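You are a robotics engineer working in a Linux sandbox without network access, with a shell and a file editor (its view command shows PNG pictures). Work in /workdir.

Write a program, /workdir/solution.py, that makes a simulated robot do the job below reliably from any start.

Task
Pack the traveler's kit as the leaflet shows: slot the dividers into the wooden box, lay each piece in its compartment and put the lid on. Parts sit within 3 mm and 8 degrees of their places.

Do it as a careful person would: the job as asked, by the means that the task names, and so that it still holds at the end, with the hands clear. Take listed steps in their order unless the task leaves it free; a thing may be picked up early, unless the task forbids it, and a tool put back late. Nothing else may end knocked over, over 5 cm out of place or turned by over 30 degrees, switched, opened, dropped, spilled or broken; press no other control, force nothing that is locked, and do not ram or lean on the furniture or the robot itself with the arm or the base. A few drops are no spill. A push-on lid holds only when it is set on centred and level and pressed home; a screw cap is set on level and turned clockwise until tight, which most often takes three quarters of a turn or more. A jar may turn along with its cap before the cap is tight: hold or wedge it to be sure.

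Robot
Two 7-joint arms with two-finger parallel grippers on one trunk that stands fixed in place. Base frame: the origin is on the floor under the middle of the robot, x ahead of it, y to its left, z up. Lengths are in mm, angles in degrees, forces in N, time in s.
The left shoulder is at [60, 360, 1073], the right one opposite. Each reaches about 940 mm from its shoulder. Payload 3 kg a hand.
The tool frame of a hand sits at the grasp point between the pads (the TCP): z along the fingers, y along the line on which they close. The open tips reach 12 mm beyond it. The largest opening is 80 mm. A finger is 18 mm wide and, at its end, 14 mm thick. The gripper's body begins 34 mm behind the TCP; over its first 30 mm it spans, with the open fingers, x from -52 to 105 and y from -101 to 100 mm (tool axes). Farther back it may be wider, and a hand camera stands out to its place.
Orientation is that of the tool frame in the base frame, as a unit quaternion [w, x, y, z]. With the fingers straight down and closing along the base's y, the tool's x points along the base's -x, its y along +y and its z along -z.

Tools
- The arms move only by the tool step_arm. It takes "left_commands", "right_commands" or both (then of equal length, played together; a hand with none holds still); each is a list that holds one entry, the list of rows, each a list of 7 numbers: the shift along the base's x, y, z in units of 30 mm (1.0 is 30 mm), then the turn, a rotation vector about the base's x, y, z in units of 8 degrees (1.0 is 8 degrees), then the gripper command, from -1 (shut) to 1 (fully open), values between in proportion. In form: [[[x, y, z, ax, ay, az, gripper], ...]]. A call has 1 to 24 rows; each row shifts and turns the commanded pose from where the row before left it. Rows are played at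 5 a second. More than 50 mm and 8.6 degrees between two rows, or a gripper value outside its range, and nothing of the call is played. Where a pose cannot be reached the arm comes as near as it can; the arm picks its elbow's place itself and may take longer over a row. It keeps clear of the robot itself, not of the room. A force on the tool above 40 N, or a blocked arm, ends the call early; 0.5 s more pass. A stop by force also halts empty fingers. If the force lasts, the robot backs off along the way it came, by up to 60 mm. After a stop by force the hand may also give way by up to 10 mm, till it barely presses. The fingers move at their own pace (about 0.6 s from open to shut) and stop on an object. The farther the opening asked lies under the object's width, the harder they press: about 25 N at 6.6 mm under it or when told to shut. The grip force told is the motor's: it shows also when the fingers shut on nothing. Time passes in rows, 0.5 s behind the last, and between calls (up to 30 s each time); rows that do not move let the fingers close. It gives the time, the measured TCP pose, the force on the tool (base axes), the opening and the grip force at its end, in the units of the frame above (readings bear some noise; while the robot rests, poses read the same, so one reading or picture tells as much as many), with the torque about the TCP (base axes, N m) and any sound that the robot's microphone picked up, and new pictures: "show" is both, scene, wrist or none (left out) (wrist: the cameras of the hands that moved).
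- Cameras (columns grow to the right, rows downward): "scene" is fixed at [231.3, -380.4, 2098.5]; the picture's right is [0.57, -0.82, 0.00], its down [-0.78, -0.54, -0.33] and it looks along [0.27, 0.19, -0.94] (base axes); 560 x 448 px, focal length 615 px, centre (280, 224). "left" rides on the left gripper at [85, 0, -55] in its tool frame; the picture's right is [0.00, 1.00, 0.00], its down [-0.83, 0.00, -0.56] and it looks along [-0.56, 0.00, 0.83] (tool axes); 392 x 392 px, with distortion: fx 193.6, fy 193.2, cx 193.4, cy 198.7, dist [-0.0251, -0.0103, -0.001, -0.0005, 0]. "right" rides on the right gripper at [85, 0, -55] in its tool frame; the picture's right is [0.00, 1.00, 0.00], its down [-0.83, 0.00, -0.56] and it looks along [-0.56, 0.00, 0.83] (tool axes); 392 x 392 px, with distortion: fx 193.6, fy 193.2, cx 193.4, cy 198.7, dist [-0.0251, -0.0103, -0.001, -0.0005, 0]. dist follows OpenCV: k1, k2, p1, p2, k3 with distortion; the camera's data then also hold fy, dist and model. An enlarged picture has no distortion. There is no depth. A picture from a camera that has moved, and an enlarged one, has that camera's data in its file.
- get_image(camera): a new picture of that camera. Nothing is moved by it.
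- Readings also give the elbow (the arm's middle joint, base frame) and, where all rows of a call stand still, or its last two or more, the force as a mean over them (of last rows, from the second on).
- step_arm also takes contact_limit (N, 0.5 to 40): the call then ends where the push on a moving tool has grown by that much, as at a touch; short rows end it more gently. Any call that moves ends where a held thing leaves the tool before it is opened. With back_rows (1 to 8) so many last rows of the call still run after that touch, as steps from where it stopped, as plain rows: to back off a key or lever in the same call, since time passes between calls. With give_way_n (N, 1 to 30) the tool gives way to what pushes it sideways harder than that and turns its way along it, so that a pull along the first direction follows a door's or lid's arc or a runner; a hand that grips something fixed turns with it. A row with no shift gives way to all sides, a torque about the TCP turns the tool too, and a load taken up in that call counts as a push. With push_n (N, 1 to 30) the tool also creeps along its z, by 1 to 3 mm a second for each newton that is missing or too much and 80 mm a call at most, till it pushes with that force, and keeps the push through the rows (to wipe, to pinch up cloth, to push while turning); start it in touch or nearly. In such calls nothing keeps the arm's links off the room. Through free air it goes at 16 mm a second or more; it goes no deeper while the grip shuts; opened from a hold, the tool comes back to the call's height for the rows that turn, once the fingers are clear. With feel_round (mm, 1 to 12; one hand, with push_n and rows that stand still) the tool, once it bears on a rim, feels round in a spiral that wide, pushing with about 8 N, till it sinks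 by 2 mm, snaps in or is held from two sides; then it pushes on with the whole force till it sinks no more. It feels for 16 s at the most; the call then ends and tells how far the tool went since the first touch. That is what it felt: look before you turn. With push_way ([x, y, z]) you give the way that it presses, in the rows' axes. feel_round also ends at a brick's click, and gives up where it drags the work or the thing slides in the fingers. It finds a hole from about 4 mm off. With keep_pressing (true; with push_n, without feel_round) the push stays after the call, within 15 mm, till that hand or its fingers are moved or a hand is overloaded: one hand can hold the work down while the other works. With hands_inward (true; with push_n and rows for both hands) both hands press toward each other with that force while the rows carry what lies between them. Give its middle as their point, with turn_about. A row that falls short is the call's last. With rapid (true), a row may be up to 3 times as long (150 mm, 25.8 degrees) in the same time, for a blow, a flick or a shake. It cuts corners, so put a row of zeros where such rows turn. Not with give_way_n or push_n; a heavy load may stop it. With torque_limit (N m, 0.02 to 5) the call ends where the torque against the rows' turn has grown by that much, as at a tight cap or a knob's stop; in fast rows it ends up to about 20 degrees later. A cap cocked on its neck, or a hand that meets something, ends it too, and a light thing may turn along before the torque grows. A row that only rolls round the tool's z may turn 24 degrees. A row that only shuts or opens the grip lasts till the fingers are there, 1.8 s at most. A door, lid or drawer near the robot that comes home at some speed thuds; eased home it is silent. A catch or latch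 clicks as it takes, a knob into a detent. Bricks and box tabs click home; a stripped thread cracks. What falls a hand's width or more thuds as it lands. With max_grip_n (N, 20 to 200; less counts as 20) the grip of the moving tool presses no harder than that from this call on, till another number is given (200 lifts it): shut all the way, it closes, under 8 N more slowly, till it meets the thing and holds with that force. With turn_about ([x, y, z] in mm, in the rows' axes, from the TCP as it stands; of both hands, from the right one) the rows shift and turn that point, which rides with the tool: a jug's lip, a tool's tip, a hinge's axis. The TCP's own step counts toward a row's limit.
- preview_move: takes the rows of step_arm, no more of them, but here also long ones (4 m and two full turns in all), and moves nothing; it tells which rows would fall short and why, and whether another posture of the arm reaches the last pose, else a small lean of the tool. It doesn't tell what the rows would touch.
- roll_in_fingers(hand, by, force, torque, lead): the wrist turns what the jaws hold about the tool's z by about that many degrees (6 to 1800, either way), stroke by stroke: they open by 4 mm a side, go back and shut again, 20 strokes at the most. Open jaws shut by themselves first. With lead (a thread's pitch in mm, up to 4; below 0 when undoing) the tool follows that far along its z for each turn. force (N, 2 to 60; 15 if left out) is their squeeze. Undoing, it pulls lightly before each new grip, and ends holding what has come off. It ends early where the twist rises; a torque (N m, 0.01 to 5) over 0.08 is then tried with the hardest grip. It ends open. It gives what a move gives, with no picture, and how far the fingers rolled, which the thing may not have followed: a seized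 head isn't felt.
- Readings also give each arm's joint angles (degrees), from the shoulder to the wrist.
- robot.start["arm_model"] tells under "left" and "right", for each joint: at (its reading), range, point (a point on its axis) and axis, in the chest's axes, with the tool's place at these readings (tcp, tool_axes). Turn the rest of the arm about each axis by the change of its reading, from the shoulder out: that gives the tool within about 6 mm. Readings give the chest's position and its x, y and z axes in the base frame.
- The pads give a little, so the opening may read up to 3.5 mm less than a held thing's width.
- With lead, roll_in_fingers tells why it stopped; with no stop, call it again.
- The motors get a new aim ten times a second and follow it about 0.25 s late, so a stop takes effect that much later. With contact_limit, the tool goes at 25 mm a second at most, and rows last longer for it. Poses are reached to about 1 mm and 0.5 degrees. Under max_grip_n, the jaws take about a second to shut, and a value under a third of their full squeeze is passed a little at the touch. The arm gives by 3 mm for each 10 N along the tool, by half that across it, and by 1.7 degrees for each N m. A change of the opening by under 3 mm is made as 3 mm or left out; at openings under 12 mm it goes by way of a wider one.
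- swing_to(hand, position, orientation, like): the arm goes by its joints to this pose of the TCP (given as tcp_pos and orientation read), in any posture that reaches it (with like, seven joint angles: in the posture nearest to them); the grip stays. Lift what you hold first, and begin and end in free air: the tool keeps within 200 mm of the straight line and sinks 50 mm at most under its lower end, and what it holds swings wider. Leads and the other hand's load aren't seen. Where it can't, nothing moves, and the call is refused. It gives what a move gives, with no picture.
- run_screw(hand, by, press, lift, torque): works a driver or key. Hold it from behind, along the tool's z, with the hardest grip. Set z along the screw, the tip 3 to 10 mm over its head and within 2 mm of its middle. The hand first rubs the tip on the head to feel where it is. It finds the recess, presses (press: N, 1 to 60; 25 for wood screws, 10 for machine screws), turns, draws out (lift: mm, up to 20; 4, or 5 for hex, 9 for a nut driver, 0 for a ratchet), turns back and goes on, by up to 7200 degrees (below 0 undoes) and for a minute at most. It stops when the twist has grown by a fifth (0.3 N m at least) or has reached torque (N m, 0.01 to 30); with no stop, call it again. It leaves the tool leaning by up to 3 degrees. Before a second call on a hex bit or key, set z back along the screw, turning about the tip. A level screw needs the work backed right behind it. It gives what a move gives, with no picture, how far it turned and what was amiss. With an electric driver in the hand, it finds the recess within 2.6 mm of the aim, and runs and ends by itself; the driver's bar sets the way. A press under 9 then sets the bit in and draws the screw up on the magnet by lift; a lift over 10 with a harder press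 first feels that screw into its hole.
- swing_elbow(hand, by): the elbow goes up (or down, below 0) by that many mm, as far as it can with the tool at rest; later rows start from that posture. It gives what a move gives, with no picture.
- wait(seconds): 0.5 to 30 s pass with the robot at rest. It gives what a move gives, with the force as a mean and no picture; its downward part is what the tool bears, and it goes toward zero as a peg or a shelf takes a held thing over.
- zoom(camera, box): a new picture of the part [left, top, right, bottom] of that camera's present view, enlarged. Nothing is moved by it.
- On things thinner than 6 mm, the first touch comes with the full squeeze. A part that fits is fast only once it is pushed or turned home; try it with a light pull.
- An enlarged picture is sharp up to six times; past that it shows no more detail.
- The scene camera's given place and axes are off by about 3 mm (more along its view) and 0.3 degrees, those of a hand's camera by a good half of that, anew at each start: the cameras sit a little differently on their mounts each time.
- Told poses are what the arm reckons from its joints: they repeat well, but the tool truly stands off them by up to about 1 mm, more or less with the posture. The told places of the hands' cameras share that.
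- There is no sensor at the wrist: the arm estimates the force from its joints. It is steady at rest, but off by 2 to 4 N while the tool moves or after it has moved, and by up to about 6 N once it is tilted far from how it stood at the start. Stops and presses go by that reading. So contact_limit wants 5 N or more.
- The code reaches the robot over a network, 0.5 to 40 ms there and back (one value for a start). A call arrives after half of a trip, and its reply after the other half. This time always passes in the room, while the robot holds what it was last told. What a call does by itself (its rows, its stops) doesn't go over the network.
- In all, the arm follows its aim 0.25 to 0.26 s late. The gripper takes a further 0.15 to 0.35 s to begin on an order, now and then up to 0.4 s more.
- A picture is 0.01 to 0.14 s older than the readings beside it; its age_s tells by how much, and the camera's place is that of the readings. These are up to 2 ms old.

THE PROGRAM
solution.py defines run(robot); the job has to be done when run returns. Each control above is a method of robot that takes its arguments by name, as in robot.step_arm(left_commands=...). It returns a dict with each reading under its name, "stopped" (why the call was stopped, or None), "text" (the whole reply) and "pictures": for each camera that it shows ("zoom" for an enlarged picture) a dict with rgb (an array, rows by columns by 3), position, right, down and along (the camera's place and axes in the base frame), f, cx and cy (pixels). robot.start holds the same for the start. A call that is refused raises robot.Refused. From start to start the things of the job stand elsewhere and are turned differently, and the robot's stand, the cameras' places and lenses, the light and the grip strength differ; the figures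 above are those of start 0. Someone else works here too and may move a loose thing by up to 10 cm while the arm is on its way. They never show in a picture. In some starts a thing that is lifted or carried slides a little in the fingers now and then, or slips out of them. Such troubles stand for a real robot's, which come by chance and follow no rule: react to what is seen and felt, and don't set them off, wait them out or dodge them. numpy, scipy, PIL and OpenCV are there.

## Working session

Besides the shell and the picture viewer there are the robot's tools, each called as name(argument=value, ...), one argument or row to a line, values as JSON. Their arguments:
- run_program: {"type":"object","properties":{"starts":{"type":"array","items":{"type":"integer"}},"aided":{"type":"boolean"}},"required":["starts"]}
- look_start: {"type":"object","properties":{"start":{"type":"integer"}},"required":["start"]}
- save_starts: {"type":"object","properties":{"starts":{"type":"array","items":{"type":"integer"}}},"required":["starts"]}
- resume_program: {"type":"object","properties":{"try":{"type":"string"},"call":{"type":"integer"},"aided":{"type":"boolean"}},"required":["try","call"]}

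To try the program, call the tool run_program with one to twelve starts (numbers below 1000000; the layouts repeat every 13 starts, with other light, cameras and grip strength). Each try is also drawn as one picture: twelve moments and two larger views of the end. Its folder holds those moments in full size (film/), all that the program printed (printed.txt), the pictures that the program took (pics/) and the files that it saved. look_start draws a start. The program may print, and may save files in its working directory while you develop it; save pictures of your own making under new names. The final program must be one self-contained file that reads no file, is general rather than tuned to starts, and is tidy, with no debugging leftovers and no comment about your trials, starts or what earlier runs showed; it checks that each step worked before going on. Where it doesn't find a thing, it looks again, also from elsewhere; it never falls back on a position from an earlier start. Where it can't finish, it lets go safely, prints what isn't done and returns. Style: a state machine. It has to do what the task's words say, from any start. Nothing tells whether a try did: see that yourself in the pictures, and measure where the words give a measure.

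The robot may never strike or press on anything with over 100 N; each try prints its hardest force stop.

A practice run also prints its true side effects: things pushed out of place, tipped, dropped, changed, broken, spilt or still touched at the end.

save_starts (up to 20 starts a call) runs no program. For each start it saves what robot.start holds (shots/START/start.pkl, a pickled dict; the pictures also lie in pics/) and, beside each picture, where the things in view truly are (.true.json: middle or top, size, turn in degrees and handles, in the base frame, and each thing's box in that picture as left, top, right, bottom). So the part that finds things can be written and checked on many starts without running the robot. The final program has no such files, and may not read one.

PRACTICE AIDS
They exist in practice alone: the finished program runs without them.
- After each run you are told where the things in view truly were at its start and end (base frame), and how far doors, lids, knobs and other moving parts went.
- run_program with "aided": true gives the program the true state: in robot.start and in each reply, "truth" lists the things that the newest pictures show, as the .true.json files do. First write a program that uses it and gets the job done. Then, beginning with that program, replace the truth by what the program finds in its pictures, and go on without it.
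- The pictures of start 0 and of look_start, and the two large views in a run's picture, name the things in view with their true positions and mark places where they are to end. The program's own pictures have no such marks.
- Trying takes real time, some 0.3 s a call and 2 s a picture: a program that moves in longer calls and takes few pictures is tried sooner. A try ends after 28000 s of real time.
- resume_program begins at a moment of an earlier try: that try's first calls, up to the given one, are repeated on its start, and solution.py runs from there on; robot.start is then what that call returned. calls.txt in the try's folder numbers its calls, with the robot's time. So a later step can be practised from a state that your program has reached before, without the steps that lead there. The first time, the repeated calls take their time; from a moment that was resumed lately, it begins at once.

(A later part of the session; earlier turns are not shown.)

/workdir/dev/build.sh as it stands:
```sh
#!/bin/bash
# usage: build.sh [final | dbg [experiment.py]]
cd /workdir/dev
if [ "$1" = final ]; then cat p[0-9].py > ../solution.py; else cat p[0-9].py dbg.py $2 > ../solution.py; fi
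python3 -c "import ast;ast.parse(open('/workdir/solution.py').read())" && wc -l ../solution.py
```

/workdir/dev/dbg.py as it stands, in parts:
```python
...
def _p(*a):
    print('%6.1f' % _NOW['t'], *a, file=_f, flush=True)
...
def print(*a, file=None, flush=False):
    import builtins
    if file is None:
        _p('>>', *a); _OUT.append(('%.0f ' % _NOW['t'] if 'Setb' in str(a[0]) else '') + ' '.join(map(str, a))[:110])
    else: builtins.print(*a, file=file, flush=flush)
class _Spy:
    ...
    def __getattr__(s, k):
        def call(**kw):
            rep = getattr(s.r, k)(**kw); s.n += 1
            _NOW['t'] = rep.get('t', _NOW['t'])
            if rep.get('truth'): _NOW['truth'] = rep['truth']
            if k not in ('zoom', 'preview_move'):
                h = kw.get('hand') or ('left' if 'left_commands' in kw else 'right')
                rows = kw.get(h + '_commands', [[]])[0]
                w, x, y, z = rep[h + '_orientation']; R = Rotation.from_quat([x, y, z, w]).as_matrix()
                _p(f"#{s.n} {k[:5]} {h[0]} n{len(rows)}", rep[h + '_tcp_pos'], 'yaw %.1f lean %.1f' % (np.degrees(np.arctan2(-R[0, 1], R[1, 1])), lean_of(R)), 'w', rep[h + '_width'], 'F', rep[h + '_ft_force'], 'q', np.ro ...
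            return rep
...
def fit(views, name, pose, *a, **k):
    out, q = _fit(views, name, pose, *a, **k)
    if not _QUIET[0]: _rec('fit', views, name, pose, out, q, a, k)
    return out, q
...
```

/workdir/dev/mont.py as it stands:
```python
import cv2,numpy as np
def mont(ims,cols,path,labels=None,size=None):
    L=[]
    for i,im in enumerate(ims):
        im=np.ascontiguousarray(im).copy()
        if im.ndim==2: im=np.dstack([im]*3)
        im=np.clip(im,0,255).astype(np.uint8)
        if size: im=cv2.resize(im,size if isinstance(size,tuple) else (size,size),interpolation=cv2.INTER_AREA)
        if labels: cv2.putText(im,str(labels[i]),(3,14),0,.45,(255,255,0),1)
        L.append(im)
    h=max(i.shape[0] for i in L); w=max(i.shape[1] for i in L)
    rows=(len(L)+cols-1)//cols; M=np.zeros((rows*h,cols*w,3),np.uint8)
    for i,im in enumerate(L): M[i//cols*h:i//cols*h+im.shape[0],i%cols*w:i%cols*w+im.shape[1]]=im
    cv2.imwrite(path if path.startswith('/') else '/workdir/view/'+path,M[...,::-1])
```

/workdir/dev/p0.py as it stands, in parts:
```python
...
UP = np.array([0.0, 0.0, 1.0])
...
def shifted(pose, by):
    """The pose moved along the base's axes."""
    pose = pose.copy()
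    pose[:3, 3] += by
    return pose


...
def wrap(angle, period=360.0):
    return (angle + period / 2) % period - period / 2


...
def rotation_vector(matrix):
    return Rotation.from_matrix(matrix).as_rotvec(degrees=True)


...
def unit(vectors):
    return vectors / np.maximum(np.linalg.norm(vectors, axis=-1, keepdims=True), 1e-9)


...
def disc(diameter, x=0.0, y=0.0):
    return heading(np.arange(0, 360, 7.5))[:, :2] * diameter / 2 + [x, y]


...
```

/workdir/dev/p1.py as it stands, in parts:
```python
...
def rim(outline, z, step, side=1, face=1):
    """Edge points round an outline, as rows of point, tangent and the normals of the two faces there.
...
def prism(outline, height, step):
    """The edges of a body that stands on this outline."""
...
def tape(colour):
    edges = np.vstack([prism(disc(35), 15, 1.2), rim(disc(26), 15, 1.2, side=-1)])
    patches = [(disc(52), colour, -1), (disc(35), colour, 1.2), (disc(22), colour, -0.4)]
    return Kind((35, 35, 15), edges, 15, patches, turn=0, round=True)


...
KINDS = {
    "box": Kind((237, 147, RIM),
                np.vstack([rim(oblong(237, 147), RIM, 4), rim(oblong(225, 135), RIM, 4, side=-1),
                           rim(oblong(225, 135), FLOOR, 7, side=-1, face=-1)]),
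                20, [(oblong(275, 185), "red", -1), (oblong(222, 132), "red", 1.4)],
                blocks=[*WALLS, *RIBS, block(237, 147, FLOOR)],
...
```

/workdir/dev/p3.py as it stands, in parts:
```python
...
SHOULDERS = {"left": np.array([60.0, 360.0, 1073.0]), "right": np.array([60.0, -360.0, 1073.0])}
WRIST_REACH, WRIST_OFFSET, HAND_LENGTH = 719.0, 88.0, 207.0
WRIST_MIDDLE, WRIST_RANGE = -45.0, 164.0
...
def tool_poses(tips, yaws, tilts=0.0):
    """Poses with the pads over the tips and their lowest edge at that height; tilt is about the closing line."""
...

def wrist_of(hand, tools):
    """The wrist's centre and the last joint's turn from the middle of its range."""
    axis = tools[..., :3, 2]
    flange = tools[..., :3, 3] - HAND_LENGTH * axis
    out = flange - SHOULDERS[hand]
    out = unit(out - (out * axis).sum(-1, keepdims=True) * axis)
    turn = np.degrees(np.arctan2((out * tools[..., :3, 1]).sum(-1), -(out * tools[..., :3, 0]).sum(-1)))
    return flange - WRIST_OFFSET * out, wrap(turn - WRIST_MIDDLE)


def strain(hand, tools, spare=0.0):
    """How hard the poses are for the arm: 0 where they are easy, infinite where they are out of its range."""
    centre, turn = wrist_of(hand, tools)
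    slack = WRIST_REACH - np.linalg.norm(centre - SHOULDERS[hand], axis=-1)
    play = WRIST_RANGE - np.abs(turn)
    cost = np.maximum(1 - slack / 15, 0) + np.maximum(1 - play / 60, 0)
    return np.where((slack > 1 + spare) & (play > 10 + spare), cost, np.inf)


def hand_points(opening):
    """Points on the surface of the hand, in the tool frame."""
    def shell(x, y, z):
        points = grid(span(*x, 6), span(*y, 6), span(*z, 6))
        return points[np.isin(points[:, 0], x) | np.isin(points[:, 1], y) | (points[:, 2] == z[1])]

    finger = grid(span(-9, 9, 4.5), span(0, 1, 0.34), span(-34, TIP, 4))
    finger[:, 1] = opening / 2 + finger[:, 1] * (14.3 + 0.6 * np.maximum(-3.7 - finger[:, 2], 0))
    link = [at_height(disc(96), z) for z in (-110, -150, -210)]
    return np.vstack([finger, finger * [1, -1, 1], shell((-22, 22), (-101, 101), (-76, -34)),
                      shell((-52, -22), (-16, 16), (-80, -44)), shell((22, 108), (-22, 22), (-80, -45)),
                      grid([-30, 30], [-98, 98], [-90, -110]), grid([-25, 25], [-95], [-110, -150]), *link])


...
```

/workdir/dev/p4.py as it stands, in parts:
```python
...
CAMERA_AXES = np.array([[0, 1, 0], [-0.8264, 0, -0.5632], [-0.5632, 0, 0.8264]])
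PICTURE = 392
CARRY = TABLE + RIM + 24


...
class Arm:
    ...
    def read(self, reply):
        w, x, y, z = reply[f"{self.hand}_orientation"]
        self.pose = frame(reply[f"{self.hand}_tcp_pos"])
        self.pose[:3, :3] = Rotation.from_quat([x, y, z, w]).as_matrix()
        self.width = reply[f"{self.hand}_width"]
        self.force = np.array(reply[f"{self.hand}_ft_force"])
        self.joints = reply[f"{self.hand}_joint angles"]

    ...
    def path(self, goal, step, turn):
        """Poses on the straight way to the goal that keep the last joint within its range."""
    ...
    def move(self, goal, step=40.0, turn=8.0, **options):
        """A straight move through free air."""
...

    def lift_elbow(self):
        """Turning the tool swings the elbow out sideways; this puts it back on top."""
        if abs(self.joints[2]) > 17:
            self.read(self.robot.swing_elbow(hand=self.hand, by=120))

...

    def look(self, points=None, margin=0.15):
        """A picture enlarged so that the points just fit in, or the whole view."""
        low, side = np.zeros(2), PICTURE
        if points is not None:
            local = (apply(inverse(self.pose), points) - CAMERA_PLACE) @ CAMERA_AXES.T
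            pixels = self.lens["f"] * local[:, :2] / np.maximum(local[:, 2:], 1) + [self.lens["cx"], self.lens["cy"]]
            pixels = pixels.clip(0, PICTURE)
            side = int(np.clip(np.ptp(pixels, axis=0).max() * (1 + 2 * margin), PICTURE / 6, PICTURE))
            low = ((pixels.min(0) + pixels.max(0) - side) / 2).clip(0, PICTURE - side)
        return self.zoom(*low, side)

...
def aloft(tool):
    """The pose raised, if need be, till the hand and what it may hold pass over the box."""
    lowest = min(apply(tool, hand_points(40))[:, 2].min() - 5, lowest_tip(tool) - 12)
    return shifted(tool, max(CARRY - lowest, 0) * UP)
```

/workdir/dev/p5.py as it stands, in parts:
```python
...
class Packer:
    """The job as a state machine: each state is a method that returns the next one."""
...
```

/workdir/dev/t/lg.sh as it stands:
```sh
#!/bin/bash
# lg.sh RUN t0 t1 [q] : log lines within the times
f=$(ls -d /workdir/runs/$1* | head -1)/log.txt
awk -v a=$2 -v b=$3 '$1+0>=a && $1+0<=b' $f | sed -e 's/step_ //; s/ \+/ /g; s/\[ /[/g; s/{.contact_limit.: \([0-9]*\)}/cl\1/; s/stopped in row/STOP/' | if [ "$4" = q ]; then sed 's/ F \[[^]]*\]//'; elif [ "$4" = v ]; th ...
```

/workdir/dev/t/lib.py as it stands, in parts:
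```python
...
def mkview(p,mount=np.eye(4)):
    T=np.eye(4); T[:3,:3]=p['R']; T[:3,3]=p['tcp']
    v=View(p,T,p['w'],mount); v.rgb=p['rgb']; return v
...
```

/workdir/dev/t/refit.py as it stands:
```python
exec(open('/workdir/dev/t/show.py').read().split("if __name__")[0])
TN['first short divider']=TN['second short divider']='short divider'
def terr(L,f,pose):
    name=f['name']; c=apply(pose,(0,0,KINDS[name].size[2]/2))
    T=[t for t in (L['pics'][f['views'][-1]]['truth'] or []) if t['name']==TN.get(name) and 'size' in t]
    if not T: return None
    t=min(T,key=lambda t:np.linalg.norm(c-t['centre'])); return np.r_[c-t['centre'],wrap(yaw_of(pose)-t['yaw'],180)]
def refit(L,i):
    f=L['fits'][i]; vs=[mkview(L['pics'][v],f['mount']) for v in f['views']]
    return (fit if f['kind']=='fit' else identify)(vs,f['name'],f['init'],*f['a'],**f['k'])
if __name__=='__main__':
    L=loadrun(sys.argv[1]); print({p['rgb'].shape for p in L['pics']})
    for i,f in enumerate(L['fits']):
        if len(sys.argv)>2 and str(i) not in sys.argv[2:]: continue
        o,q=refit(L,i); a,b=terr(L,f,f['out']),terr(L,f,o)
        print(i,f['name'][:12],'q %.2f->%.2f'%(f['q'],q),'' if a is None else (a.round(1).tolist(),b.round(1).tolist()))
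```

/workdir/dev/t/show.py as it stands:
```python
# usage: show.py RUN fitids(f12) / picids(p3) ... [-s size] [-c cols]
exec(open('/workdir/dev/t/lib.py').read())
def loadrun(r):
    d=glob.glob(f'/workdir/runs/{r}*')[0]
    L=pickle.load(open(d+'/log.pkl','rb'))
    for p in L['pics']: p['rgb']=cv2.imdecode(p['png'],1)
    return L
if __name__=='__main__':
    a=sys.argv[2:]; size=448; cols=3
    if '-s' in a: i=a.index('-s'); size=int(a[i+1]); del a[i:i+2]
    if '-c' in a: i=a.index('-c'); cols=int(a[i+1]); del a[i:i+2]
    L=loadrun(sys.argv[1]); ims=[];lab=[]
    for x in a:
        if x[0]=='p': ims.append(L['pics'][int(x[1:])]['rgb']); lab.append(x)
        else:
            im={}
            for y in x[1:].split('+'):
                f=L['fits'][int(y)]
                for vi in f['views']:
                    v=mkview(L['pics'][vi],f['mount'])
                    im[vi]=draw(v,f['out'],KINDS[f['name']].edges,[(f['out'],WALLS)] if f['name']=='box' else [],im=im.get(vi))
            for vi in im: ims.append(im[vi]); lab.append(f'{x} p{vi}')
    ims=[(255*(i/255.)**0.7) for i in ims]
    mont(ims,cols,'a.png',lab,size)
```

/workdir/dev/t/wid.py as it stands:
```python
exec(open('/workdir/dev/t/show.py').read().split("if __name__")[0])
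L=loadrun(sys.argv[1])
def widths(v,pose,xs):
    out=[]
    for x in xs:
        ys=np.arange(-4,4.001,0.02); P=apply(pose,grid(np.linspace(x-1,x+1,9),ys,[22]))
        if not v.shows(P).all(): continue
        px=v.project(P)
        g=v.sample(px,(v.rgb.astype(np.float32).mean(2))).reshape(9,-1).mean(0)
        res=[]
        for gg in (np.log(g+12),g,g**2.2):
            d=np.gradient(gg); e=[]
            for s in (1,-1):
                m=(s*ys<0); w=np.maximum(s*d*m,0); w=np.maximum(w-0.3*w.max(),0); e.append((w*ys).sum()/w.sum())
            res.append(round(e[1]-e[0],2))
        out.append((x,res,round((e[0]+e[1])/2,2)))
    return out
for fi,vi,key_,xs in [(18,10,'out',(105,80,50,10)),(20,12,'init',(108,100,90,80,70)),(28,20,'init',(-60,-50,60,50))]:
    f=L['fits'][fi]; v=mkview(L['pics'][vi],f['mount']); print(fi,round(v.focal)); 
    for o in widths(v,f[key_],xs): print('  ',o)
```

```bash
cd /workdir; W=250 dev/t/lg.sh 013 420 430 q; W=220 dev/t/lg.sh 013 452 459 q;  dev/t/lg.sh 013 535 543 v; n=$(grep -o 'ident[0-9]* red' runs/013_start0/log.txt | head -1 | tr -dc 0-9); m=$(grep -o 'held[0-9]* teal' runs/013_start0/log.txt | head -1 | tr -dc 0-9); python3 dev/t/show.py 013 f$n f$m f$((m+3)) -s 400
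```

```text
 420.4 #323 r n3 [733.5, -354.4, 880.4] yaw -8.3 lean 0.1 w 45.0 q [-13, 36, 16, 98, -12, 48, 16] 
 422.8 #324 r n9 [688.1, -354.5, 880.2] yaw 44.0 lean 0.0 w 45.0 q [-23, 30, 25, 109, -18, 44, -32] 
 423.8 #325 swing r n0 [688.5, -354.3, 880.2] yaw 43.9 lean 0.2 w 45.0 q [-13, 28, 14, 110, -10, 43, -37] {'by': 120} 
 425.2 #326 r n4 [687.9, -451.1, 879.8] yaw 43.8 lean 0.1 w 45.0 q [-20, 29, 12, 108, -8, 44, -47] 
 426.2 #327 r n2 [688.5, -451.9, 827.6] yaw 43.8 lean 0.0 w 45.0 q [-19, 35, 11, 108, -10, 38, -46] 
 426.2 fit89 manila tags v[81] q0.93 [688.2 -450.5 740. ] 44.0/0.0 moved [0.1 0.8 0. ] -0.1 err [-0.8 -0.5 0.5] -0.0 tilt 0
 428.4 #329 r n4 [689.6, -452.3, 799.7] yaw 43.8 lean 0.1 w 45.0 q [-14, 38, 5, 107, -6, 36, -49] STOP 4 (right hand): the arm was blocked (forearm on something outside); the commanded pose is now the measured one 
 428.4 SETBACK the right arm was stopped: STOP 4 (right hand): the arm was blocked (forearm on something outside); the commanded pose is now the measured one
 428.4 >> Setback: the right arm was stopped: STOP 4 (right hand): the arm was blocked (forearm on something outside); the commanded pose is now the measured one.
 428.4 STATE recover manila tags
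 429.7 #330 r n4 [689.3, -452.1, 827.4] yaw 43.8 lean 0.0 w 45.0 q [-14, 35, 6, 108, -5, 38, -49] 
 429.7 STATE survey manila tags
 452.7 #344 r n9 [689.2, -354.2, 880.4] yaw 44.3 lean 0.3 w 45.0 q [-14, 29, 15, 110, -11, 43, -37] 
 454.0 #345 r n4 [688.5, -452.1, 880.6] yaw 44.2 lean 0.1 w 45.0 q [-21, 29, 13, 108, -9, 44, -46] 
 455.1 #346 r n2 [688.5, -451.9, 827.9] yaw 44.2 lean 0.1 w 45.0 q [-20, 35, 12, 108, -11, 38, -45] 
 455.1 fit97 manila tags v[86] q0.88 [688.1 -450.8 740. ] 44.0/0.0 moved [0. 1. 0.] -0.1 err [-0.9 -0.8 0.5] 0.0 tilt 0
 457.8 #348 r n4 [688.8, -449.8, 801.1] yaw 44.2 lean 0.3 w 45.0 q [-15, 38, 7, 107, -8, 35, -47] STOP 4 (right hand): the arm was blocked; the commanded pose is now the measured one 
 457.8 SETBACK the right arm was stopped: STOP 4 (right hand): the arm was blocked; the commanded pose is now the measured one
 457.8 >> Setback: the right arm was stopped: STOP 4 (right hand): the arm was blocked; the commanded pose is now the measured one.
 457.8 STATE recover manila tags
 539.2 fit115 box v[98] q0.89 [739.3 -124.9 739.9] -88.9/0.0 moved [0.4 0.4 -0.1] -0.2 err [-0.7 -0.9 -0.1] 0.1 tilt 0
 539.2 fit116 manila tags v[99] q0.94 [706.8 -193.6 744.1] -88.9/0.0 moved [-0.9 0.7 -0.8] 0.0 err [0.8 -0.6 -0.4] 0.1 tilt 0
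 539.2 >> manila [-0.9 0.7 -0.8] 0.0 0.94
 539.2 STATE choose manila tags
 542.2 ident117 red tape v[100] q0.30 [806.7 -472.4 740. ] 0.0/0.0 moved [-1. 0.9 0. ] 0.0 err [0.7 -1.4 0.5] 8.0 tilt 0
 542.2 SETBACK the red tape is not where it was
 542.2 >> Setback: the red tape is not where it was.
 542.2 STATE recover red tape
 543.0 STATE survey red tape
```

View /workdir/view/a.png

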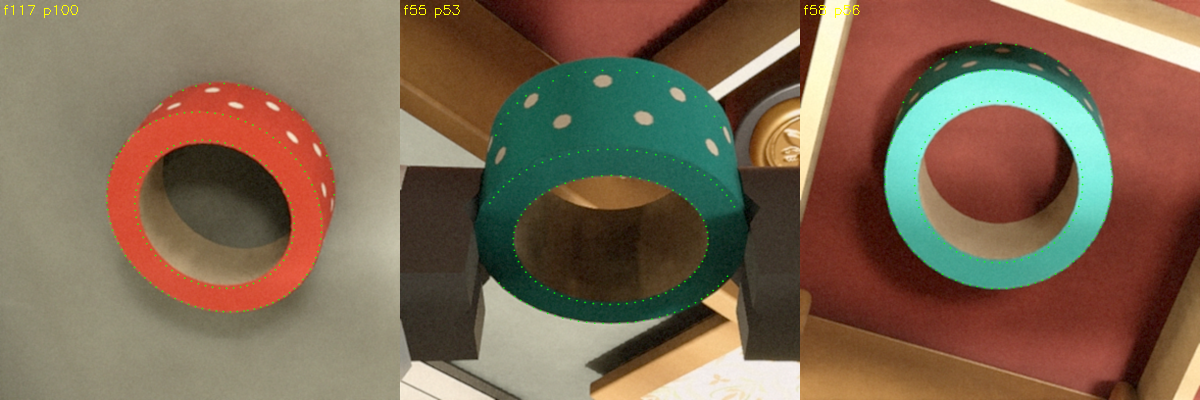

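```bash
cd /workdir; grep -E '^ *(42[5-9]|45[4-8]|48[0-9]|50[5-9]|51[0-4])\.[0-9] #' runs/013*/log.txt | sed 's/step_ //; s/stopped in row/STOP/; s/ \+/ /g' | cut -c1-175; ls runs/013_start0/film; python3 - <<'E'
import json
d=json.load(open('/workdir/start0/pics/000_scene.json')); print(d)
E
```

```text
 425.2 #326 r n4 [687.9, -451.1, 879.8] yaw 43.8 lean 0.1 w 45.0 F [1.2, -0.9, -0.7] q [-20, 29, 12, 108, -8, 44, -47] 
 426.2 #327 r n2 [688.5, -451.9, 827.6] yaw 43.8 lean 0.0 w 45.0 F [0.3, -0.2, -0.7] q [-19, 35, 11, 108, -10, 38, -46] 
 428.4 #329 r n4 [689.6, -452.3, 799.7] yaw 43.8 lean 0.1 w 45.0 F [-0.8, -0.4, -0.2] q [-14, 38, 5, 107, -6, 36, -49] STOP 4 (right hand): the arm was blocked (forearm on som
 429.7 #330 r n4 [689.3, -452.1, 827.4] yaw 43.8 lean 0.0 w 45.0 F [-0.3, -0.1, -1.3] q [-14, 35, 6, 108, -5, 38, -49] 
 454.0 #345 r n4 [688.5, -452.1, 880.6] yaw 44.2 lean 0.1 w 45.0 F [0.4, 0.8, -0.7] q [-21, 29, 13, 108, -9, 44, -46] 
 455.1 #346 r n2 [688.5, -451.9, 827.9] yaw 44.2 lean 0.1 w 45.0 F [0.7, 0.2, 0.1] q [-20, 35, 12, 108, -11, 38, -45] 
 457.8 #348 r n4 [688.8, -449.8, 801.1] yaw 44.2 lean 0.3 w 45.0 F [0.7, 0.2, -0.8] q [-15, 38, 7, 107, -8, 35, -47] STOP 4 (right hand): the arm was blocked; the commanded po
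 480.6 #363 r n9 [689.2, -354.4, 880.1] yaw 44.0 lean 0.2 w 45.0 F [0.7, -1.6, 0.9] q [-15, 29, 17, 109, -12, 43, -36] 
 482.7 #364 r n4 [688.7, -451.1, 879.4] yaw 44.0 lean 0.2 w 45.0 F [-0.6, 0.2, -0.1] q [-22, 30, 15, 108, -10, 44, -46] 
 483.8 #365 r n2 [689.6, -448.9, 844.7] yaw 44.0 lean 0.1 w 45.0 F [-0.6, -0.3, -0.6] q [-21, 34, 14, 108, -12, 40, -45] STOP 2 (right hand): the arm was blocked; the commande
 484.5 #366 r n1 [689.6, -448.9, 844.6] yaw 44.0 lean 0.1 w 45.0 F [-0.7, -0.2, -0.5] q [-21, 34, 14, 108, -12, 40, -45] 
 485.4 #367 r n8 [689.2, -449.2, 851.8] yaw 44.0 lean 0.2 w 80.0 F [0.4, -0.3, -0.4] q [-21, 33, 14, 108, -11, 41, -45] STOP 2 (right hand): the arm was blocked; the commanded
 486.9 #368 r n1 [689.0, -450.5, 852.0] yaw 44.0 lean 0.1 w 80.0 F [0.5, 0.9, -1.2] q [-22, 33, 14, 108, -11, 41, -45] 
 489.0 #369 r n8 [688.4, -450.3, 1085.6] yaw 44.0 lean 0.1 w 80.0 F [0.1, 0.5, -1.5] q [-23, 15, 17, 97, -4, 68, -49] 
 505.6 #380 r n7 [733.8, -419.9, 880.9] yaw -8.0 lean 0.1 w 80.0 F [-0.7, -1.1, 0.2] q [-16, 36, 12, 97, -9, 48, 8] 
 506.8 #382 r n3 [733.3, -354.4, 880.9] yaw -8.5 lean 0.0 w 45.0 F [0.3, -1.2, -0.9] q [-10, 35, 12, 98, -10, 48, 15] 
 509.1 #383 r n9 [688.6, -354.1, 881.0] yaw 43.9 lean 0.1 w 45.0 F [0.6, 1.1, -0.2] q [-22, 30, 24, 109, -17, 44, -32] 
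 510.2 #384 swing r n0 [689.0, -354.1, 880.1] yaw 43.9 lean 0.0 w 45.0 F [0.0, -0.1, 0.4] q [-8, 28, 9, 110, -6, 43, -40] {'by': 120} 
 511.6 #385 r n4 [688.7, -452.2, 880.2] yaw 43.9 lean 0.1 w 45.0 F [0.7, 1.4, -0.9] q [-15, 29, 7, 108, -5, 44, -49] 
 512.5 #386 r n2 [688.2, -451.6, 829.3] yaw 43.9 lean 0.2 w 45.0 F [-0.8, -0.5, -0.9] q [-14, 34, 6, 108, -6, 38, -48] 
 513.9 #388 r n4 [688.6, -450.4, 779.3] yaw 43.9 lean 0.1 w 45.0 F [-0.2, -0.5, 0.3] q [-14, 40, 6, 106, -7, 34, -48] 
00_0s.png
01_27s.png
02_58s.png
03_88s.png
04_111s.png
05_145s.png
06_181s.png
07_225s.png
08_282s.png
09_370s.png
10_459s.png
11_565s.png
{'position': [231.3, -380.4, 2098.5], 'right': [0.5711, -0.8209, 0.0], 'down': [-0.7751, -0.5393, -0.3292], 'along': [0.2702, 0.188, -0.9443], 'f': 615.4, 'cx': 280.0, 'cy': 224.0, 'age_s': 0.12}
```

View /workdir/runs/013_start0/film.png

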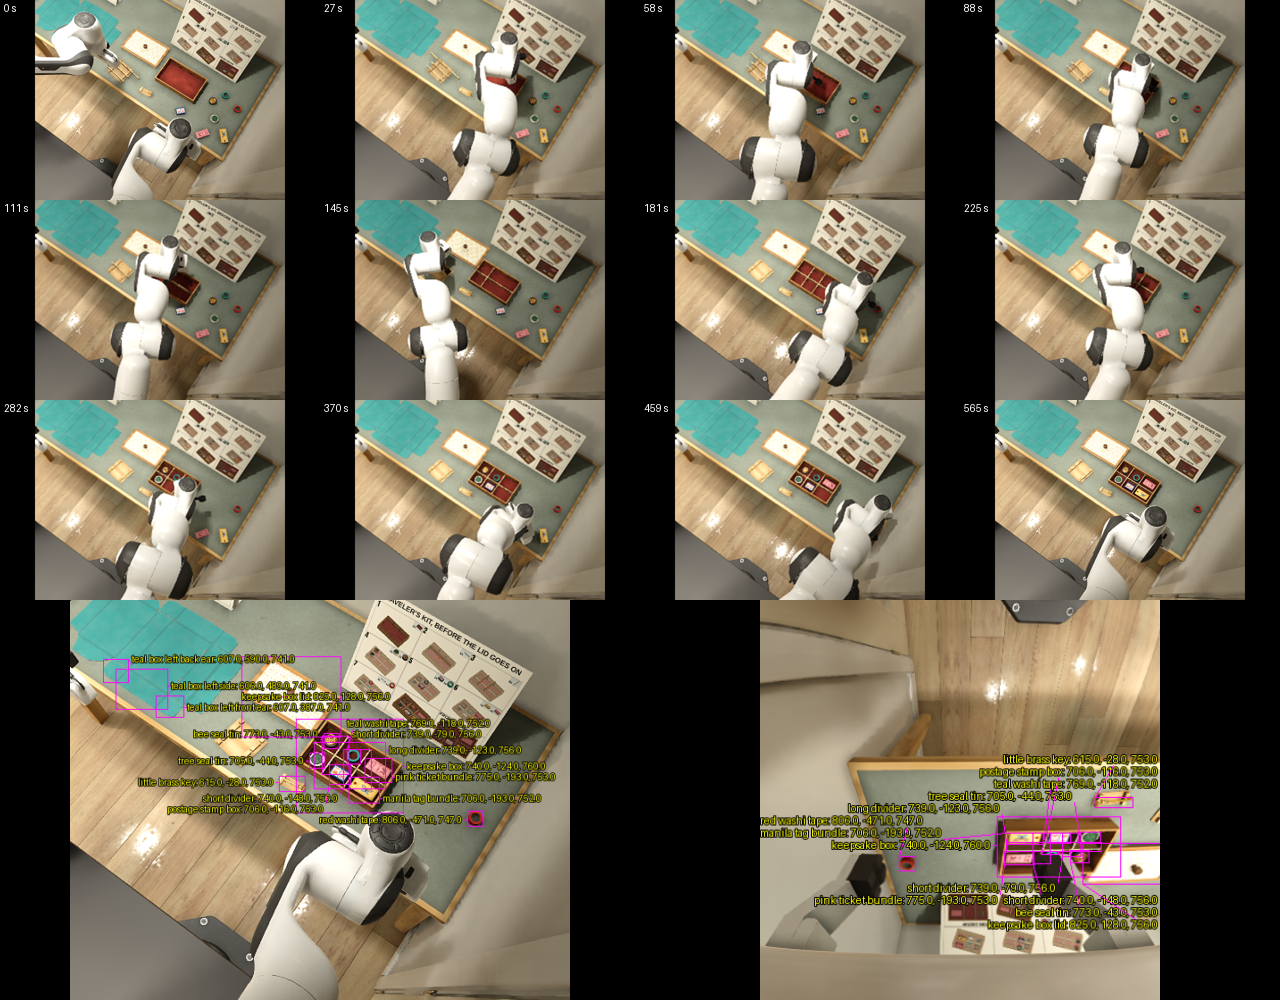

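```bash
cd /workdir; python3 - <<'E'
s=open('dev/p4.py').read()
old=s[s.index("    def lift_elbow"):s.index("    def look(")]
new='''    def tuck_elbow(self):
        """Turning the tool swings the elbow out sideways; this brings it back, leaning a little off the wall."""
        change = ELBOW_LEAN[self.hand] - self.joints[2]
        if abs(change) > 9:
            x, y, z, w = Rotation.from_matrix(self.aim[:3, :3]).as_quat()
            like = self.joints + change * np.array([-0.8, 0, 1, 0, -0.8, 0, 0.4])
            try:
                self.read(self.robot.swing_to(hand=self.hand, position=self.aim[:3, 3].tolist(),
                                              orientation=[w, x, y, z], like=like.tolist()))
            except self.robot.Refused:
                pass

    def travel(self, goal, wall, step=40.0):
        """Goes up clear of everything, across and down to the goal; turns only well away from wall and leaflet."""
        start = self.aim
        level = max(aloft(start)[2, 3], aloft(goal)[2, 3], min(start[2, 3], goal[2, 3]))
        stops = [shifted(pose, max(level - pose[2, 3], 0) * UP) for pose in (start, goal)]
        if np.linalg.norm(rotation_vector(goal[:3, :3] @ start[:3, :3].T)) > 12:
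            inner = [pose.copy() for pose in stops]
            for pose in inner:
                pose[:2, 3] = min(pose[0, 3], 810), max(pose[1, 3], wall + 200)
            stops[1:1] = inner
        for stop in stops:
            if not np.allclose(stop, self.aim, atol=1e-3):
                poses = self.path(stop, step, 8.0)
                for leg in np.array_split(poses, len(poses) // 14 + 1):
                    self.move(leg[-1], step)
                    self.tuck_elbow()
        if not np.allclose(goal, self.aim, atol=1e-3):
            self.move(goal, step)

'''
s=s.replace(old,new)
s=s.replace("PICTURE = 392\n","PICTURE = 392\nELBOW_LEAN = {\"left\": 0.0, \"right\": -8.0}\n")
open('dev/p4.py','w').write(s)
s=open('dev/dbg.py').read()
s=s.replace("'q', np.round(rep[h + '_joint angles']).astype(int).tolist(), {a: b for a, b in kw.items() if 'commands' not in a and a != 'hand'}","'q', np.round([*rep[h + '_joint angles'], rep[h + '_elbow'][1]]).astype(int).tolist(), {a: b for a, b in kw.items() if 'commands' not in a and a not in ('hand', 'position', 'orientation', 'like')}")
s=s.replace("            rep = getattr(s.r, k)(**kw); s.n += 1","            try: rep = getattr(s.r, k)(**kw); s.n += 1\n            except s.Refused as e: _p('REFUSED', k, e); raise")
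open('dev/dbg.py','w').write(s)
E
cat > dev/x2.py <<'E'

_sv = Packer.survey
def _sv2(s):
    r = _sv(s)
    s.todo = ['lid']; s.packed = lambda: []
    return r
Packer.survey = _sv2
E
dev/build.sh dbg x2.py
cat > dev/t/dims2.py <<'E'
exec(open('/workdir/dev/t/refit.py').read().split("if __name__")[0])
def cases(runs,pat,kinds=('ident','fit'),single=True):
    out=[]
    for r in runs:
        L=loadrun(r)
        for f in L['fits']:
            if pat in f['name'] and f['kind'] in kinds and len(f['views'])==1:
                e=terr(L,f,f['out'])
                if e is not None and np.abs(e[:2]).max()<3: out.append(([mkview(L['pics'][v],f['mount']) for v in f['views']],f))
    return out
def descend(make,p0,C,steps=(0.4,0.2,0.1),turn=0,name=None):
    p=np.array(p0,float)
    def sc(p):
        t=0
        for vs,f in C:
            K=KINDS[f['name']]; old=K.edges; K.edges=make(*p)
            t+=fit(vs,f['name'],f['out'],1.0,turn,0.7,screens=f['k'].get('screens',()) if f['kind']=='fit' else f['a'][1])[1]; K.edges=old
        return t/len(C)
    best=sc(p); print('start',round(best,3),len(C))
    for st in steps:
        for i in range(len(p)):
            for sg in (1,-1):
                while True:
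                    q=p.copy(); q[i]+=sg*st; s=sc(q)
                    if s>best+0.002: best,p=s,q
                    else: break
        print(st,p.round(2),round(best,3),flush=True)
    return p
if __name__=='__main__':
    C=cases(sys.argv[1:],'tape')
    descend(lambda do,di,h,b: np.vstack([rim(disc(do),h,1.2),rim(disc(do),b,2.4,face=-1),rim(disc(di),h,1.2,side=-1),rim(disc(di),b,2.4,side=-1,face=-1)]),[35,24.6,15,0],C)
E
nproc; python3 dev/t/dims2.py 013
```

```text
1582 ../solution.py
2Traceback (most recent call last):
  File "/workdir/dev/t/dims2.py", line 1, in <module>
    exec(open('/workdir/dev/t/refit.py').read().split("if __name__")[0])
    ~~~~^^^^^^^^^^^^^^^^^^^^^^^^^^^^^^^^^^^^^^^^^^^^^^^^^^^^^^^^^^^^^^^^
  File "<string>", line 1
    exec(open('/workdir/dev/t/show.py').read().split("
                                                     ^
SyntaxError: unterminated string literal (detected at line 1)
```

run_program(
  starts=[0],
  aided=true,
)

```text
start 0: the program ran to its end; ended at 115 s after 73 calls; force stops 0; side effects: none; picture: runs/014_start0/film.png
truly, at the start (base frame, mm): keepsake box middle [772.0, -143.0, 760.0], turned -89.0 degrees; long divider middle [668.0, 153.0, 755.0], turned -99.0 degrees; short divider middle [601.0, 164.0, 755.0], turned -99.0 degrees; short divider middle [634.0, 158.0, 755.0], turned -99.0 degrees; bee seal tin middle [771.0, -343.0, 748.0], turned 51.0 degrees; tree seal tin middle [694.0, -400.0, 748.0], turned 107.0 degrees; teal washi tape middle [836.0, -382.0, 747.0], turned -91.0 degrees; postage stamp box middle [629.0, -236.0, 748.0], turned -45.0 degrees; pink ticket bundle middle [592.0, -390.0, 748.0], turned 144.0 degrees; manila tag bundle middle [644.0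, -482.0, 747.0], turned 40.0 degrees; red washi tape middle [806.0, -471.0, 747.0], turned -8.0 degrees; little brass key middle [615.0, -28.0, 753.0], turned -84.0 degrees; keepsake box lid middle [825.0, 128.0, 756.0], turned -89.0 degrees; divider rest middle [634.0, 158.0, 746.0], turned -99.0 degrees; key rest middle [613.0, -27.0, 745.0], turned -84.0 degrees; teal box left front ear middle [607.0, 387.0, 741.0], turned to -0.0 degrees (shut 90.0, open 0.0)
truly, at the end (base frame, mm): keepsake box middle [771.0, -143.0, 760.0], turned -89.0 degrees; long divider middle [668.0, 153.0, 755.0], turned -99.0 degrees; short divider middle [601.0, 164.0, 755.0], turned -99.0 degrees; short divider middle [634.0, 158.0, 755.0], turned -99.0 degrees; bee seal tin middle [771.0, -343.0, 748.0], turned 51.0 degrees; tree seal tin middle [694.0, -400.0, 748.0], turned 107.0 degrees; teal washi tape middle [836.0, -382.0, 747.0], turned -91.0 degrees; postage stamp box middle [629.0, -236.0, 748.0], turned -45.0 degrees; pink ticket bundle middle [592.0, -390.0, 748.0], turned 144.0 degrees; manila tag bundle middle [644.0, -482.0, 747.0], turned 40.0 degrees; red washi tape middle [806.0, -471.0, 747.0], turned -8.0 degrees; little brass key middle [615.0, -28.0, 753.0], turned -84.0 degrees; keepsake box lid middle [770.0, -142.0, 790.0], turned -89.0 degrees; teal box left front ear middle [607.0, 387.0, 741.0], turned to -0.0 degrees (shut 90.0, open 0.0); teal box left side middle [606.0, 489.0, 741.0], turned to 0.0 degrees (shut 90.0, open 0.0); teal box left back ear middle [607.0, 590.0, 741.0], turned to 0.0 degrees (shut 90.0, open 0.0)
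truly, parts that move: teal box left front ear turns from 90 (shut) to 0 (open) degrees: -0 at the start, -0 to -0 on the way, -0 at the end; teal box left side turns from 90 (shut) to 0 (open) degrees: 0 at the start, 0 to 0 on the way, 0 at the end; teal box left back ear turns from 90 (shut) to 0 (open) degrees: 0 at the start, 0 to 0 on the way, 0 at the end; teal box inner wall turns from 90 (shut) to 0 (open) degrees: -0 at the start, -0 to -0 on the way, -0 at the end; teal box wall top turns from 90 (shut) to 0 (open) degrees: -0 at the start, -0 to -0 on the way, -0 at the end
lid [ 0.77  1.32 17.34] -0.37 0.71 short 2.6
pics 13 cpu 8
```

```bash
cd /workdir; W=175 dev/t/lg.sh 014 0 36 q | grep -v ' fit' | head -32; echo; W=170 dev/t/lg.sh 014 70 106 q; sed -i 's/split("if __name__")/split("\\nif __name__")/' dev/t/refit.py dev/t/dims2.py dev/t/wid.py; python3 dev/t/dims2.py 013
```

```text
 0.0 STATE begin 
 0.7 #1 l n1 [544.9, 144.9, 1049.3] yaw -0.0 lean 0.0 w 80.0 q [17, -2, 7, 124, 0, 58, 24, 329] 
 3.3 #2 l n10 [429.6, 430.1, 1050.1] yaw -0.1 lean 0.2 w 80.0 q [2, -30, -12, 151, -7, 58, -5, 380] 
 4.0 #3 swing l n0 [430.0, 429.9, 1050.1] yaw -0.0 lean 0.0 w 80.0 q [0, -30, -11, 151, -6, 58, -6, 376] 
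 4.0 STATE survey 
 5.4 #4 r n4 [429.3, -321.6, 1085.2] yaw 0.2 lean 0.2 w 80.0 q [2, -32, 4, 148, 2, 64, 4, -357] 
 6.1 #5 swing r n0 [429.3, -321.5, 1084.9] yaw 0.2 lean 0.2 w 80.0 q [2, -32, 4, 148, 2, 64, 4, -357] 
 9.2 #6 r n13 [568.6, 37.3, 1084.5] yaw 37.9 lean 0.2 w 80.0 q [19, 18, 22, 94, -7, 70, 4, -276] 
 11.1 #7 swing r n0 [568.1, 37.1, 1085.0] yaw 37.9 lean 0.4 w 80.0 q [55, 17, -19, 94, 6, 70, -4, -238] 
 13.3 #9 r n8 [672.5, -160.7, 1085.2] yaw 18.3 lean 0.2 w 80.0 q [40, 18, -26, 94, 8, 70, -6, -278] 
 14.7 #10 swing r n0 [672.9, -161.5, 1084.6] yaw 17.8 lean 0.2 w 80.0 q [20, 16, -2, 94, 1, 69, 0, -305] 
 16.5 #12 r n6 [704.8, -349.9, 1084.9] yaw -1.9 lean 0.4 w 80.0 q [10, 17, -10, 94, 3, 69, 1, -346] 
 17.4 #13 r n1 [704.9, -382.3, 1085.5] yaw -1.9 lean 0.3 w 80.0 q [8, 17, -11, 94, 4, 69, -2, -353] 
 19.4 #15 r n1 [704.8, -354.8, 1084.8] yaw -1.9 lean 0.2 w 80.0 q [9, 17, -10, 94, 3, 69, 0, -347] 
 21.4 #16 r n7 [770.9, -143.7, 1084.5] yaw -33.1 lean 0.2 w 80.0 q [22, 39, -8, 59, 5, 82, 48, -273] 
 23.3 #17 r n7 [771.7, -143.8, 890.2] yaw -32.9 lean 0.0 w 80.0 q [22, 47, -7, 75, 6, 58, 47, -263] 
 25.4 #19 r n8 [771.6, -144.4, 889.9] yaw 15.6 lean 0.2 w 80.0 q [16, 47, 2, 75, -1, 58, 2, -281] 
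 26.4 #20 swing r n0 [772.0, -144.1, 890.0] yaw 15.5 lean 0.1 w 80.0 q [21, 47, -6, 75, 5, 58, -1, -265] 
 28.3 #21 r n7 [771.7, -143.7, 889.7] yaw 57.2 lean 0.1 w 80.0 q [17, 47, 0, 75, 0, 58, -40, -277] 
 30.6 #23 r n8 [771.9, -143.6, 890.6] yaw 105.8 lean 0.1 w 80.0 q [11, 47, 9, 75, -8, 58, -85, -295] 
 31.7 #24 swing r n0 [771.6, -143.9, 889.9] yaw 105.7 lean 0.2 w 80.0 q [21, 47, -6, 75, 5, 58, -92, -265] 
 33.6 #25 r n7 [771.8, -144.1, 889.7] yaw 147.0 lean 0.2 w 80.0 q [16, 47, 2, 75, -2, 58, -129, -280] 
 34.6 #26 swing r n0 [771.3, -143.7, 889.7] yaw 146.9 lean 0.1 w 80.0 q [21, 47, -6, 75, 5, 58, -132, -265] 
 34.6 cal [-1.21 -1.09 -1.22] [0.01 0.23 -0. ] 0.92 err [-0.3 -1.5 0. ] -179.8 tilt 0
 34.6 sign box -0.087
 34.6 dividers {'long ': [667.0, 150.0, 81.0], 'first': [601.0, 162.0, 81.0], 'secon': [634.0, 156.0, 81.0]}

 72.0 #50 l n6 [809.7, 130.3, 889.9] yaw 120.8 lean 33.7 w 40.1 q [25, 47, -13, 83, 57, 38, 96, 257] 
 73.1 #51 swing l n0 [809.8, 130.7, 889.7] yaw 120.7 lean 33.8 w 40.1 q [16, 46, -2, 84, 47, 34, 100, 282] 
 73.8 #52 l n1 [823.6, 129.7, 890.3] yaw 120.7 lean 34.0 w 40.1 q [16, 48, -3, 80, 46, 36, 101, 281] 
 74.7 #53 l n2 [823.5, 130.0, 831.5] yaw 120.7 lean 34.2 w 40.1 q [15, 54, 0, 78, 49, 32, 97, 281] 
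 74.7 fit18 lid v[10] q0.84 [825.4 128.3 740. ] 90.7/0.0 moved [0.6 -0.5 0. ] 0.0 err [0.4 0.3 -10.5] 179.7 tilt 0
 76.5 #55 l n3 [823.7, 131.0, 789.1] yaw 120.7 lean 34.1 w 37.0 q [14, 59, 1, 74, 50, 30, 95, 280] 
 78.2 #56 l n6 [823.7, 130.7, 770.8] yaw 120.7 lean 34.2 w 37.0 q [14, 62, 2, 73, 50, 29, 94, 280] cl10 
 79.3 #57 l n1 [823.7, 130.7, 770.7] yaw 120.7 lean 34.2 w 21.1 q [14, 62, 2, 73, 50, 29, 94, 280] 
 80.6 #58 l n4 [823.8, 130.9, 786.0] yaw 120.7 lean 34.1 w 21.1 q [14, 60, 1, 74, 50, 30, 95, 280] 
 80.6 STATE fit_lid lid
 82.0 #59 l n4 [823.8, 130.4, 839.5] yaw 120.7 lean 34.1 w 21.1 q [15, 53, 0, 78, 48, 32, 98, 281] 
 84.1 #60 l n8 [751.9, 26.2, 840.0] yaw 120.7 lean 34.1 w 21.1 q [24, 48, 2, 89, 51, 21, 101, 239] 
 86.2 #61 l n8 [680.7, -77.8, 839.5] yaw 121.4 lean 34.1 w 21.1 q [35, 46, 2, 93, 51, 14, 110, 193] 
 86.2 held19 lid v[11] q0.46 [681.8 -80.2 809.1] 91.4/0.1 moved [-0. 0.5 0.3] -0.0 err [-0.2 -0.3 -10.4] -179.6 tilt 0
 86.2 slip xyz [-0. 0.4 -0.4] pitch 0.0
 86.2 fit20 box v[12] q0.97 [771.2 -143.6 741.1] -89.3/0.0 moved [-0.9 -0.5 1.1] -0.5 err [-0.8 -0.6 1.1] -0.3 tilt 0
 90.3 #64 l n10 [768.5, -140.2, 821.5] yaw 120.4 lean 34.8 w 21.1 q [59, 83, -55, 51, 93, 47, 118, 123] 
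 91.0 #65 l n1 [768.5, -140.1, 821.7] yaw 120.4 lean 34.8 w 21.1 q [59, 83, -55, 51, 93, 47, 118, 123] 
 92.9 #66 l n7 [768.8, -139.4, 807.0] yaw 120.6 lean 34.8 w 21.1 q [58, 84, -54, 49, 93, 46, 119, 127] cl9 
 92.9 >> lid [0.77 1.32 17.34] -0.37 0.71 short 2.6
 94.4 #67 l n3 [768.8, -139.3, 806.1] yaw 120.5 lean 34.8 w 38.2 q [57, 84, -54, 48, 93, 46, 119, 127] 
 94.4 STATE choose lid
 94.4 STATE finish lid
 95.6 #68 l n8 [767.9, -140.7, 871.9] yaw 120.5 lean 34.8 w 38.2 q [61, 78, -58, 55, 92, 51, 119, 115] 
 103.5 #69 swing l n0 [769.8, -141.1, 1049.9] yaw 120.8 lean 34.2 w 38.2 q [2, 74, 78, 52, -66, 57, -188, 270] 
 105.4 #70 l n12 [684.8, 4.0, 1049.9] yaw 90.9 lean 26.1 w 38.2 q [-24, 99, 115, 86, -88, 91, -208, 422] 
start 0.817 5
0.4 [35.  25.  15.4  0.4] 0.919
0.2 [35.2 25.  15.4  0.4] 0.94
0.1 [35.3 25.  15.5  0.4] 0.946
```

```bash
cd /workdir; python3 - <<'E'
s=open('dev/p3.py').read()
old=s[s.index("def wrist_of"):s.index("def hand_points")]
new='''def wrist_of(hand, tools):
    """With the elbow up: the wrist's centre, the last joint's turn from the middle of its range, the forearm's roll."""
    axis = tools[..., :3, 2]
    flange = tools[..., :3, 3] - HAND_LENGTH * axis - SHOULDERS[hand]
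    forearm = unit(flange * [1, 1, 0])
    for _ in range(3):
        out = unit(forearm - (forearm * axis).sum(-1, keepdims=True) * axis)
        centre = flange - WRIST_OFFSET * out
        far = np.linalg.norm(centre, axis=-1, keepdims=True)
        bend = np.arccos(np.clip((far ** 2 + FOREARM ** 2 - UPPER_ARM ** 2) / (2 * far * FOREARM), -1, 1))
        slope = np.arcsin(centre[..., 2:] / far) - bend - np.radians(ELBOW_CRANK)
        ahead = unit(centre * [1, 1, 0])
        forearm = ahead * np.cos(slope) + UP * np.sin(slope)
    turn = np.degrees(np.arctan2((out * tools[..., :3, 1]).sum(-1), -(out * tools[..., :3, 0]).sum(-1)))
    roll = np.degrees(np.arccos(np.clip((np.cross(axis, out) * np.cross(ahead, UP)).sum(-1), -1, 1)))
    return centre + SHOULDERS[hand], wrap(turn - WRIST_MIDDLE), roll


def strain(hand, tools, spare=0.0):
    """How hard the poses are for the arm: 0 where they are easy, infinite where they are out of its range."""
    centre, turn, roll = wrist_of(hand, tools)
    slack = UPPER_ARM + FOREARM - np.linalg.norm(centre - SHOULDERS[hand], axis=-1)
    play = WRIST_RANGE - np.abs(turn)
    cost = np.maximum(1 - slack / 15, 0) + np.maximum(1 - play / 60, 0) + roll / 100
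    return np.where((slack > 1 + spare) & (play > 10 + spare) & (roll < 60), cost, np.inf)


'''
s=s.replace(old,new)
s=s.replace("WRIST_REACH, WRIST_OFFSET, HAND_LENGTH = 719.0, 88.0, 207.0","UPPER_ARM, FOREARM, ELBOW_CRANK = 326.5, 392.5, 12.1\nWRIST_OFFSET, HAND_LENGTH = 88.0, 207.0")
open('dev/p3.py','w').write(s)
s=open('dev/p1.py').read()
s=s.replace("np.vstack([prism(disc(35), 15, 1.2), rim(disc(26), 15, 1.2, side=-1)])","np.vstack([prism(disc(35.2), 15, 1.2), rim(disc(25), 15, 1.2, side=-1)])")
open('dev/p1.py','w').write(s)
E
cat > dev/t/wr.py <<'E'
exec(open('/workdir/dev/t/lib.py').read())
for hand,p,yaw,tilt,q in [('left',(823.7,130.7,770.8),120.7,-34.2,[14,62,2,73,50,29,94]),('left',(680.7,-77.8,839.5),121.4,-34.1,[35,46,2,93,51,14,110]),('left',(768.5,-140,821),121.4,-34.1,None),('right',(771.6,-144.4,889.9),15.6,0,[16,47,2,75,-1,58,2])]:
    T=tool_poses((0,0,0),yaw,tilt); T[0,:3,3]=p
    c,t,r=wrist_of(hand,T); print(wrap(t-45).round(),r.round(),(719-np.linalg.norm(c-SHOULDERS[hand])).round(),q)
E
python3 dev/t/wr.py; cat dev/t/plan.py | head -60
```

```text
[-97.] [48.] 59.0 [14, 62, 2, 73, 50, 29, 94]
[-124.] [38.] 126.0 [35, 46, 2, 93, 51, 14, 110]
[-135.] [28.] 21.0 None
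[1.] [0.] 63.0 [16, 47, 2, 75, -1, 58, 2]
exec(open('/workdir/dev/t/lib.py').read())
FAR=[936,956,940,948,952,940,966,950,944,958,948,962,950]; RIGHT={4:-630,10:-580}
def world(s):
    T=alltruth(s); P={n:tpose(T[t]) for n,t in TN.items() if t in T}
    L=P['long divider']
    if 'divider rest' not in P: P['divider rest']=L@frame((0,-34,-4))
    if 'key rest' not in P: P['key rest']=P['key']@frame((0,0,-11))
    P['first short divider']=L@frame((0,-34,0)); P['second short divider']=L@frame((0,-68,0))
    return World(P,dict(near=frame((550,-150,740),180),right=frame((720,RIGHT.get(s,-530),740),-90),far=frame((FAR[s],-160,740),0)))
def desc(m): return f"yaw{yaw_of(m.take)-180+360*(yaw_of(m.take)<45):.0f}/t{lean_of(m.take):.0f}/c{m.cost:.1f}"
def sim(w,log):
    todo=list(PLACES)
    def stage(n,later=None):
        m=w.staging(n,later)
        if not m: log(f'NOSTAGE {n}'); return False
        tw=w.fetching(n)[0][3]
        w.poses[n]=m.leave@inverse(m.take)@w.poses[n]@frame(yaw=tw); log(f'stage {n[:6]} {desc(m)} tw{tw} ->{np.round(w.poses[n][:2,3])}'); return True
    def slide(names):
        g=w.box_goal(names)
        if not g: log('NOGOAL'); return False
        for n in g[1]:
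            if not stage(n,g[0]): return False
        d=g[0][:2,3]-w.poses['box'][:2,3]; log(f"slide {np.round(d)} {wrap(yaw_of(g[0])-yaw_of(w.poses['box'])):.0f}")
        D=g[0]@inverse(w.poses['box'])
        for n in PLACES:
            if n not in todo: w.poses[n]=D@w.poses[n]
        w.poses['box']=g[0]; return True
    if not w.serves(todo): slide(todo) or slide(todo[:-1])
    for n in list(todo):
        for k in range(3):
            m=w.packing(n)
            if m: break
            if n in PIECES and stage(n): continue
            slide(todo) or slide([n])
        if not m: log('FAIL '+n); return False
        if n not in PIECES or m.cost>1.5: log(f'{n[:6]} {desc(m)}')
        w.poses[n]=w.place(n); todo.remove(n)
    return True
if __name__=='__main__':
  for s in (map(int,sys.argv[1:]) if sys.argv[1:] else range(13)):
    t0=time.time(); L=[]; ok=sim(world(s),L.append); print(s,ok,'%.0fs'%(time.time()-t0),'; '.join(L),flush=True)
```

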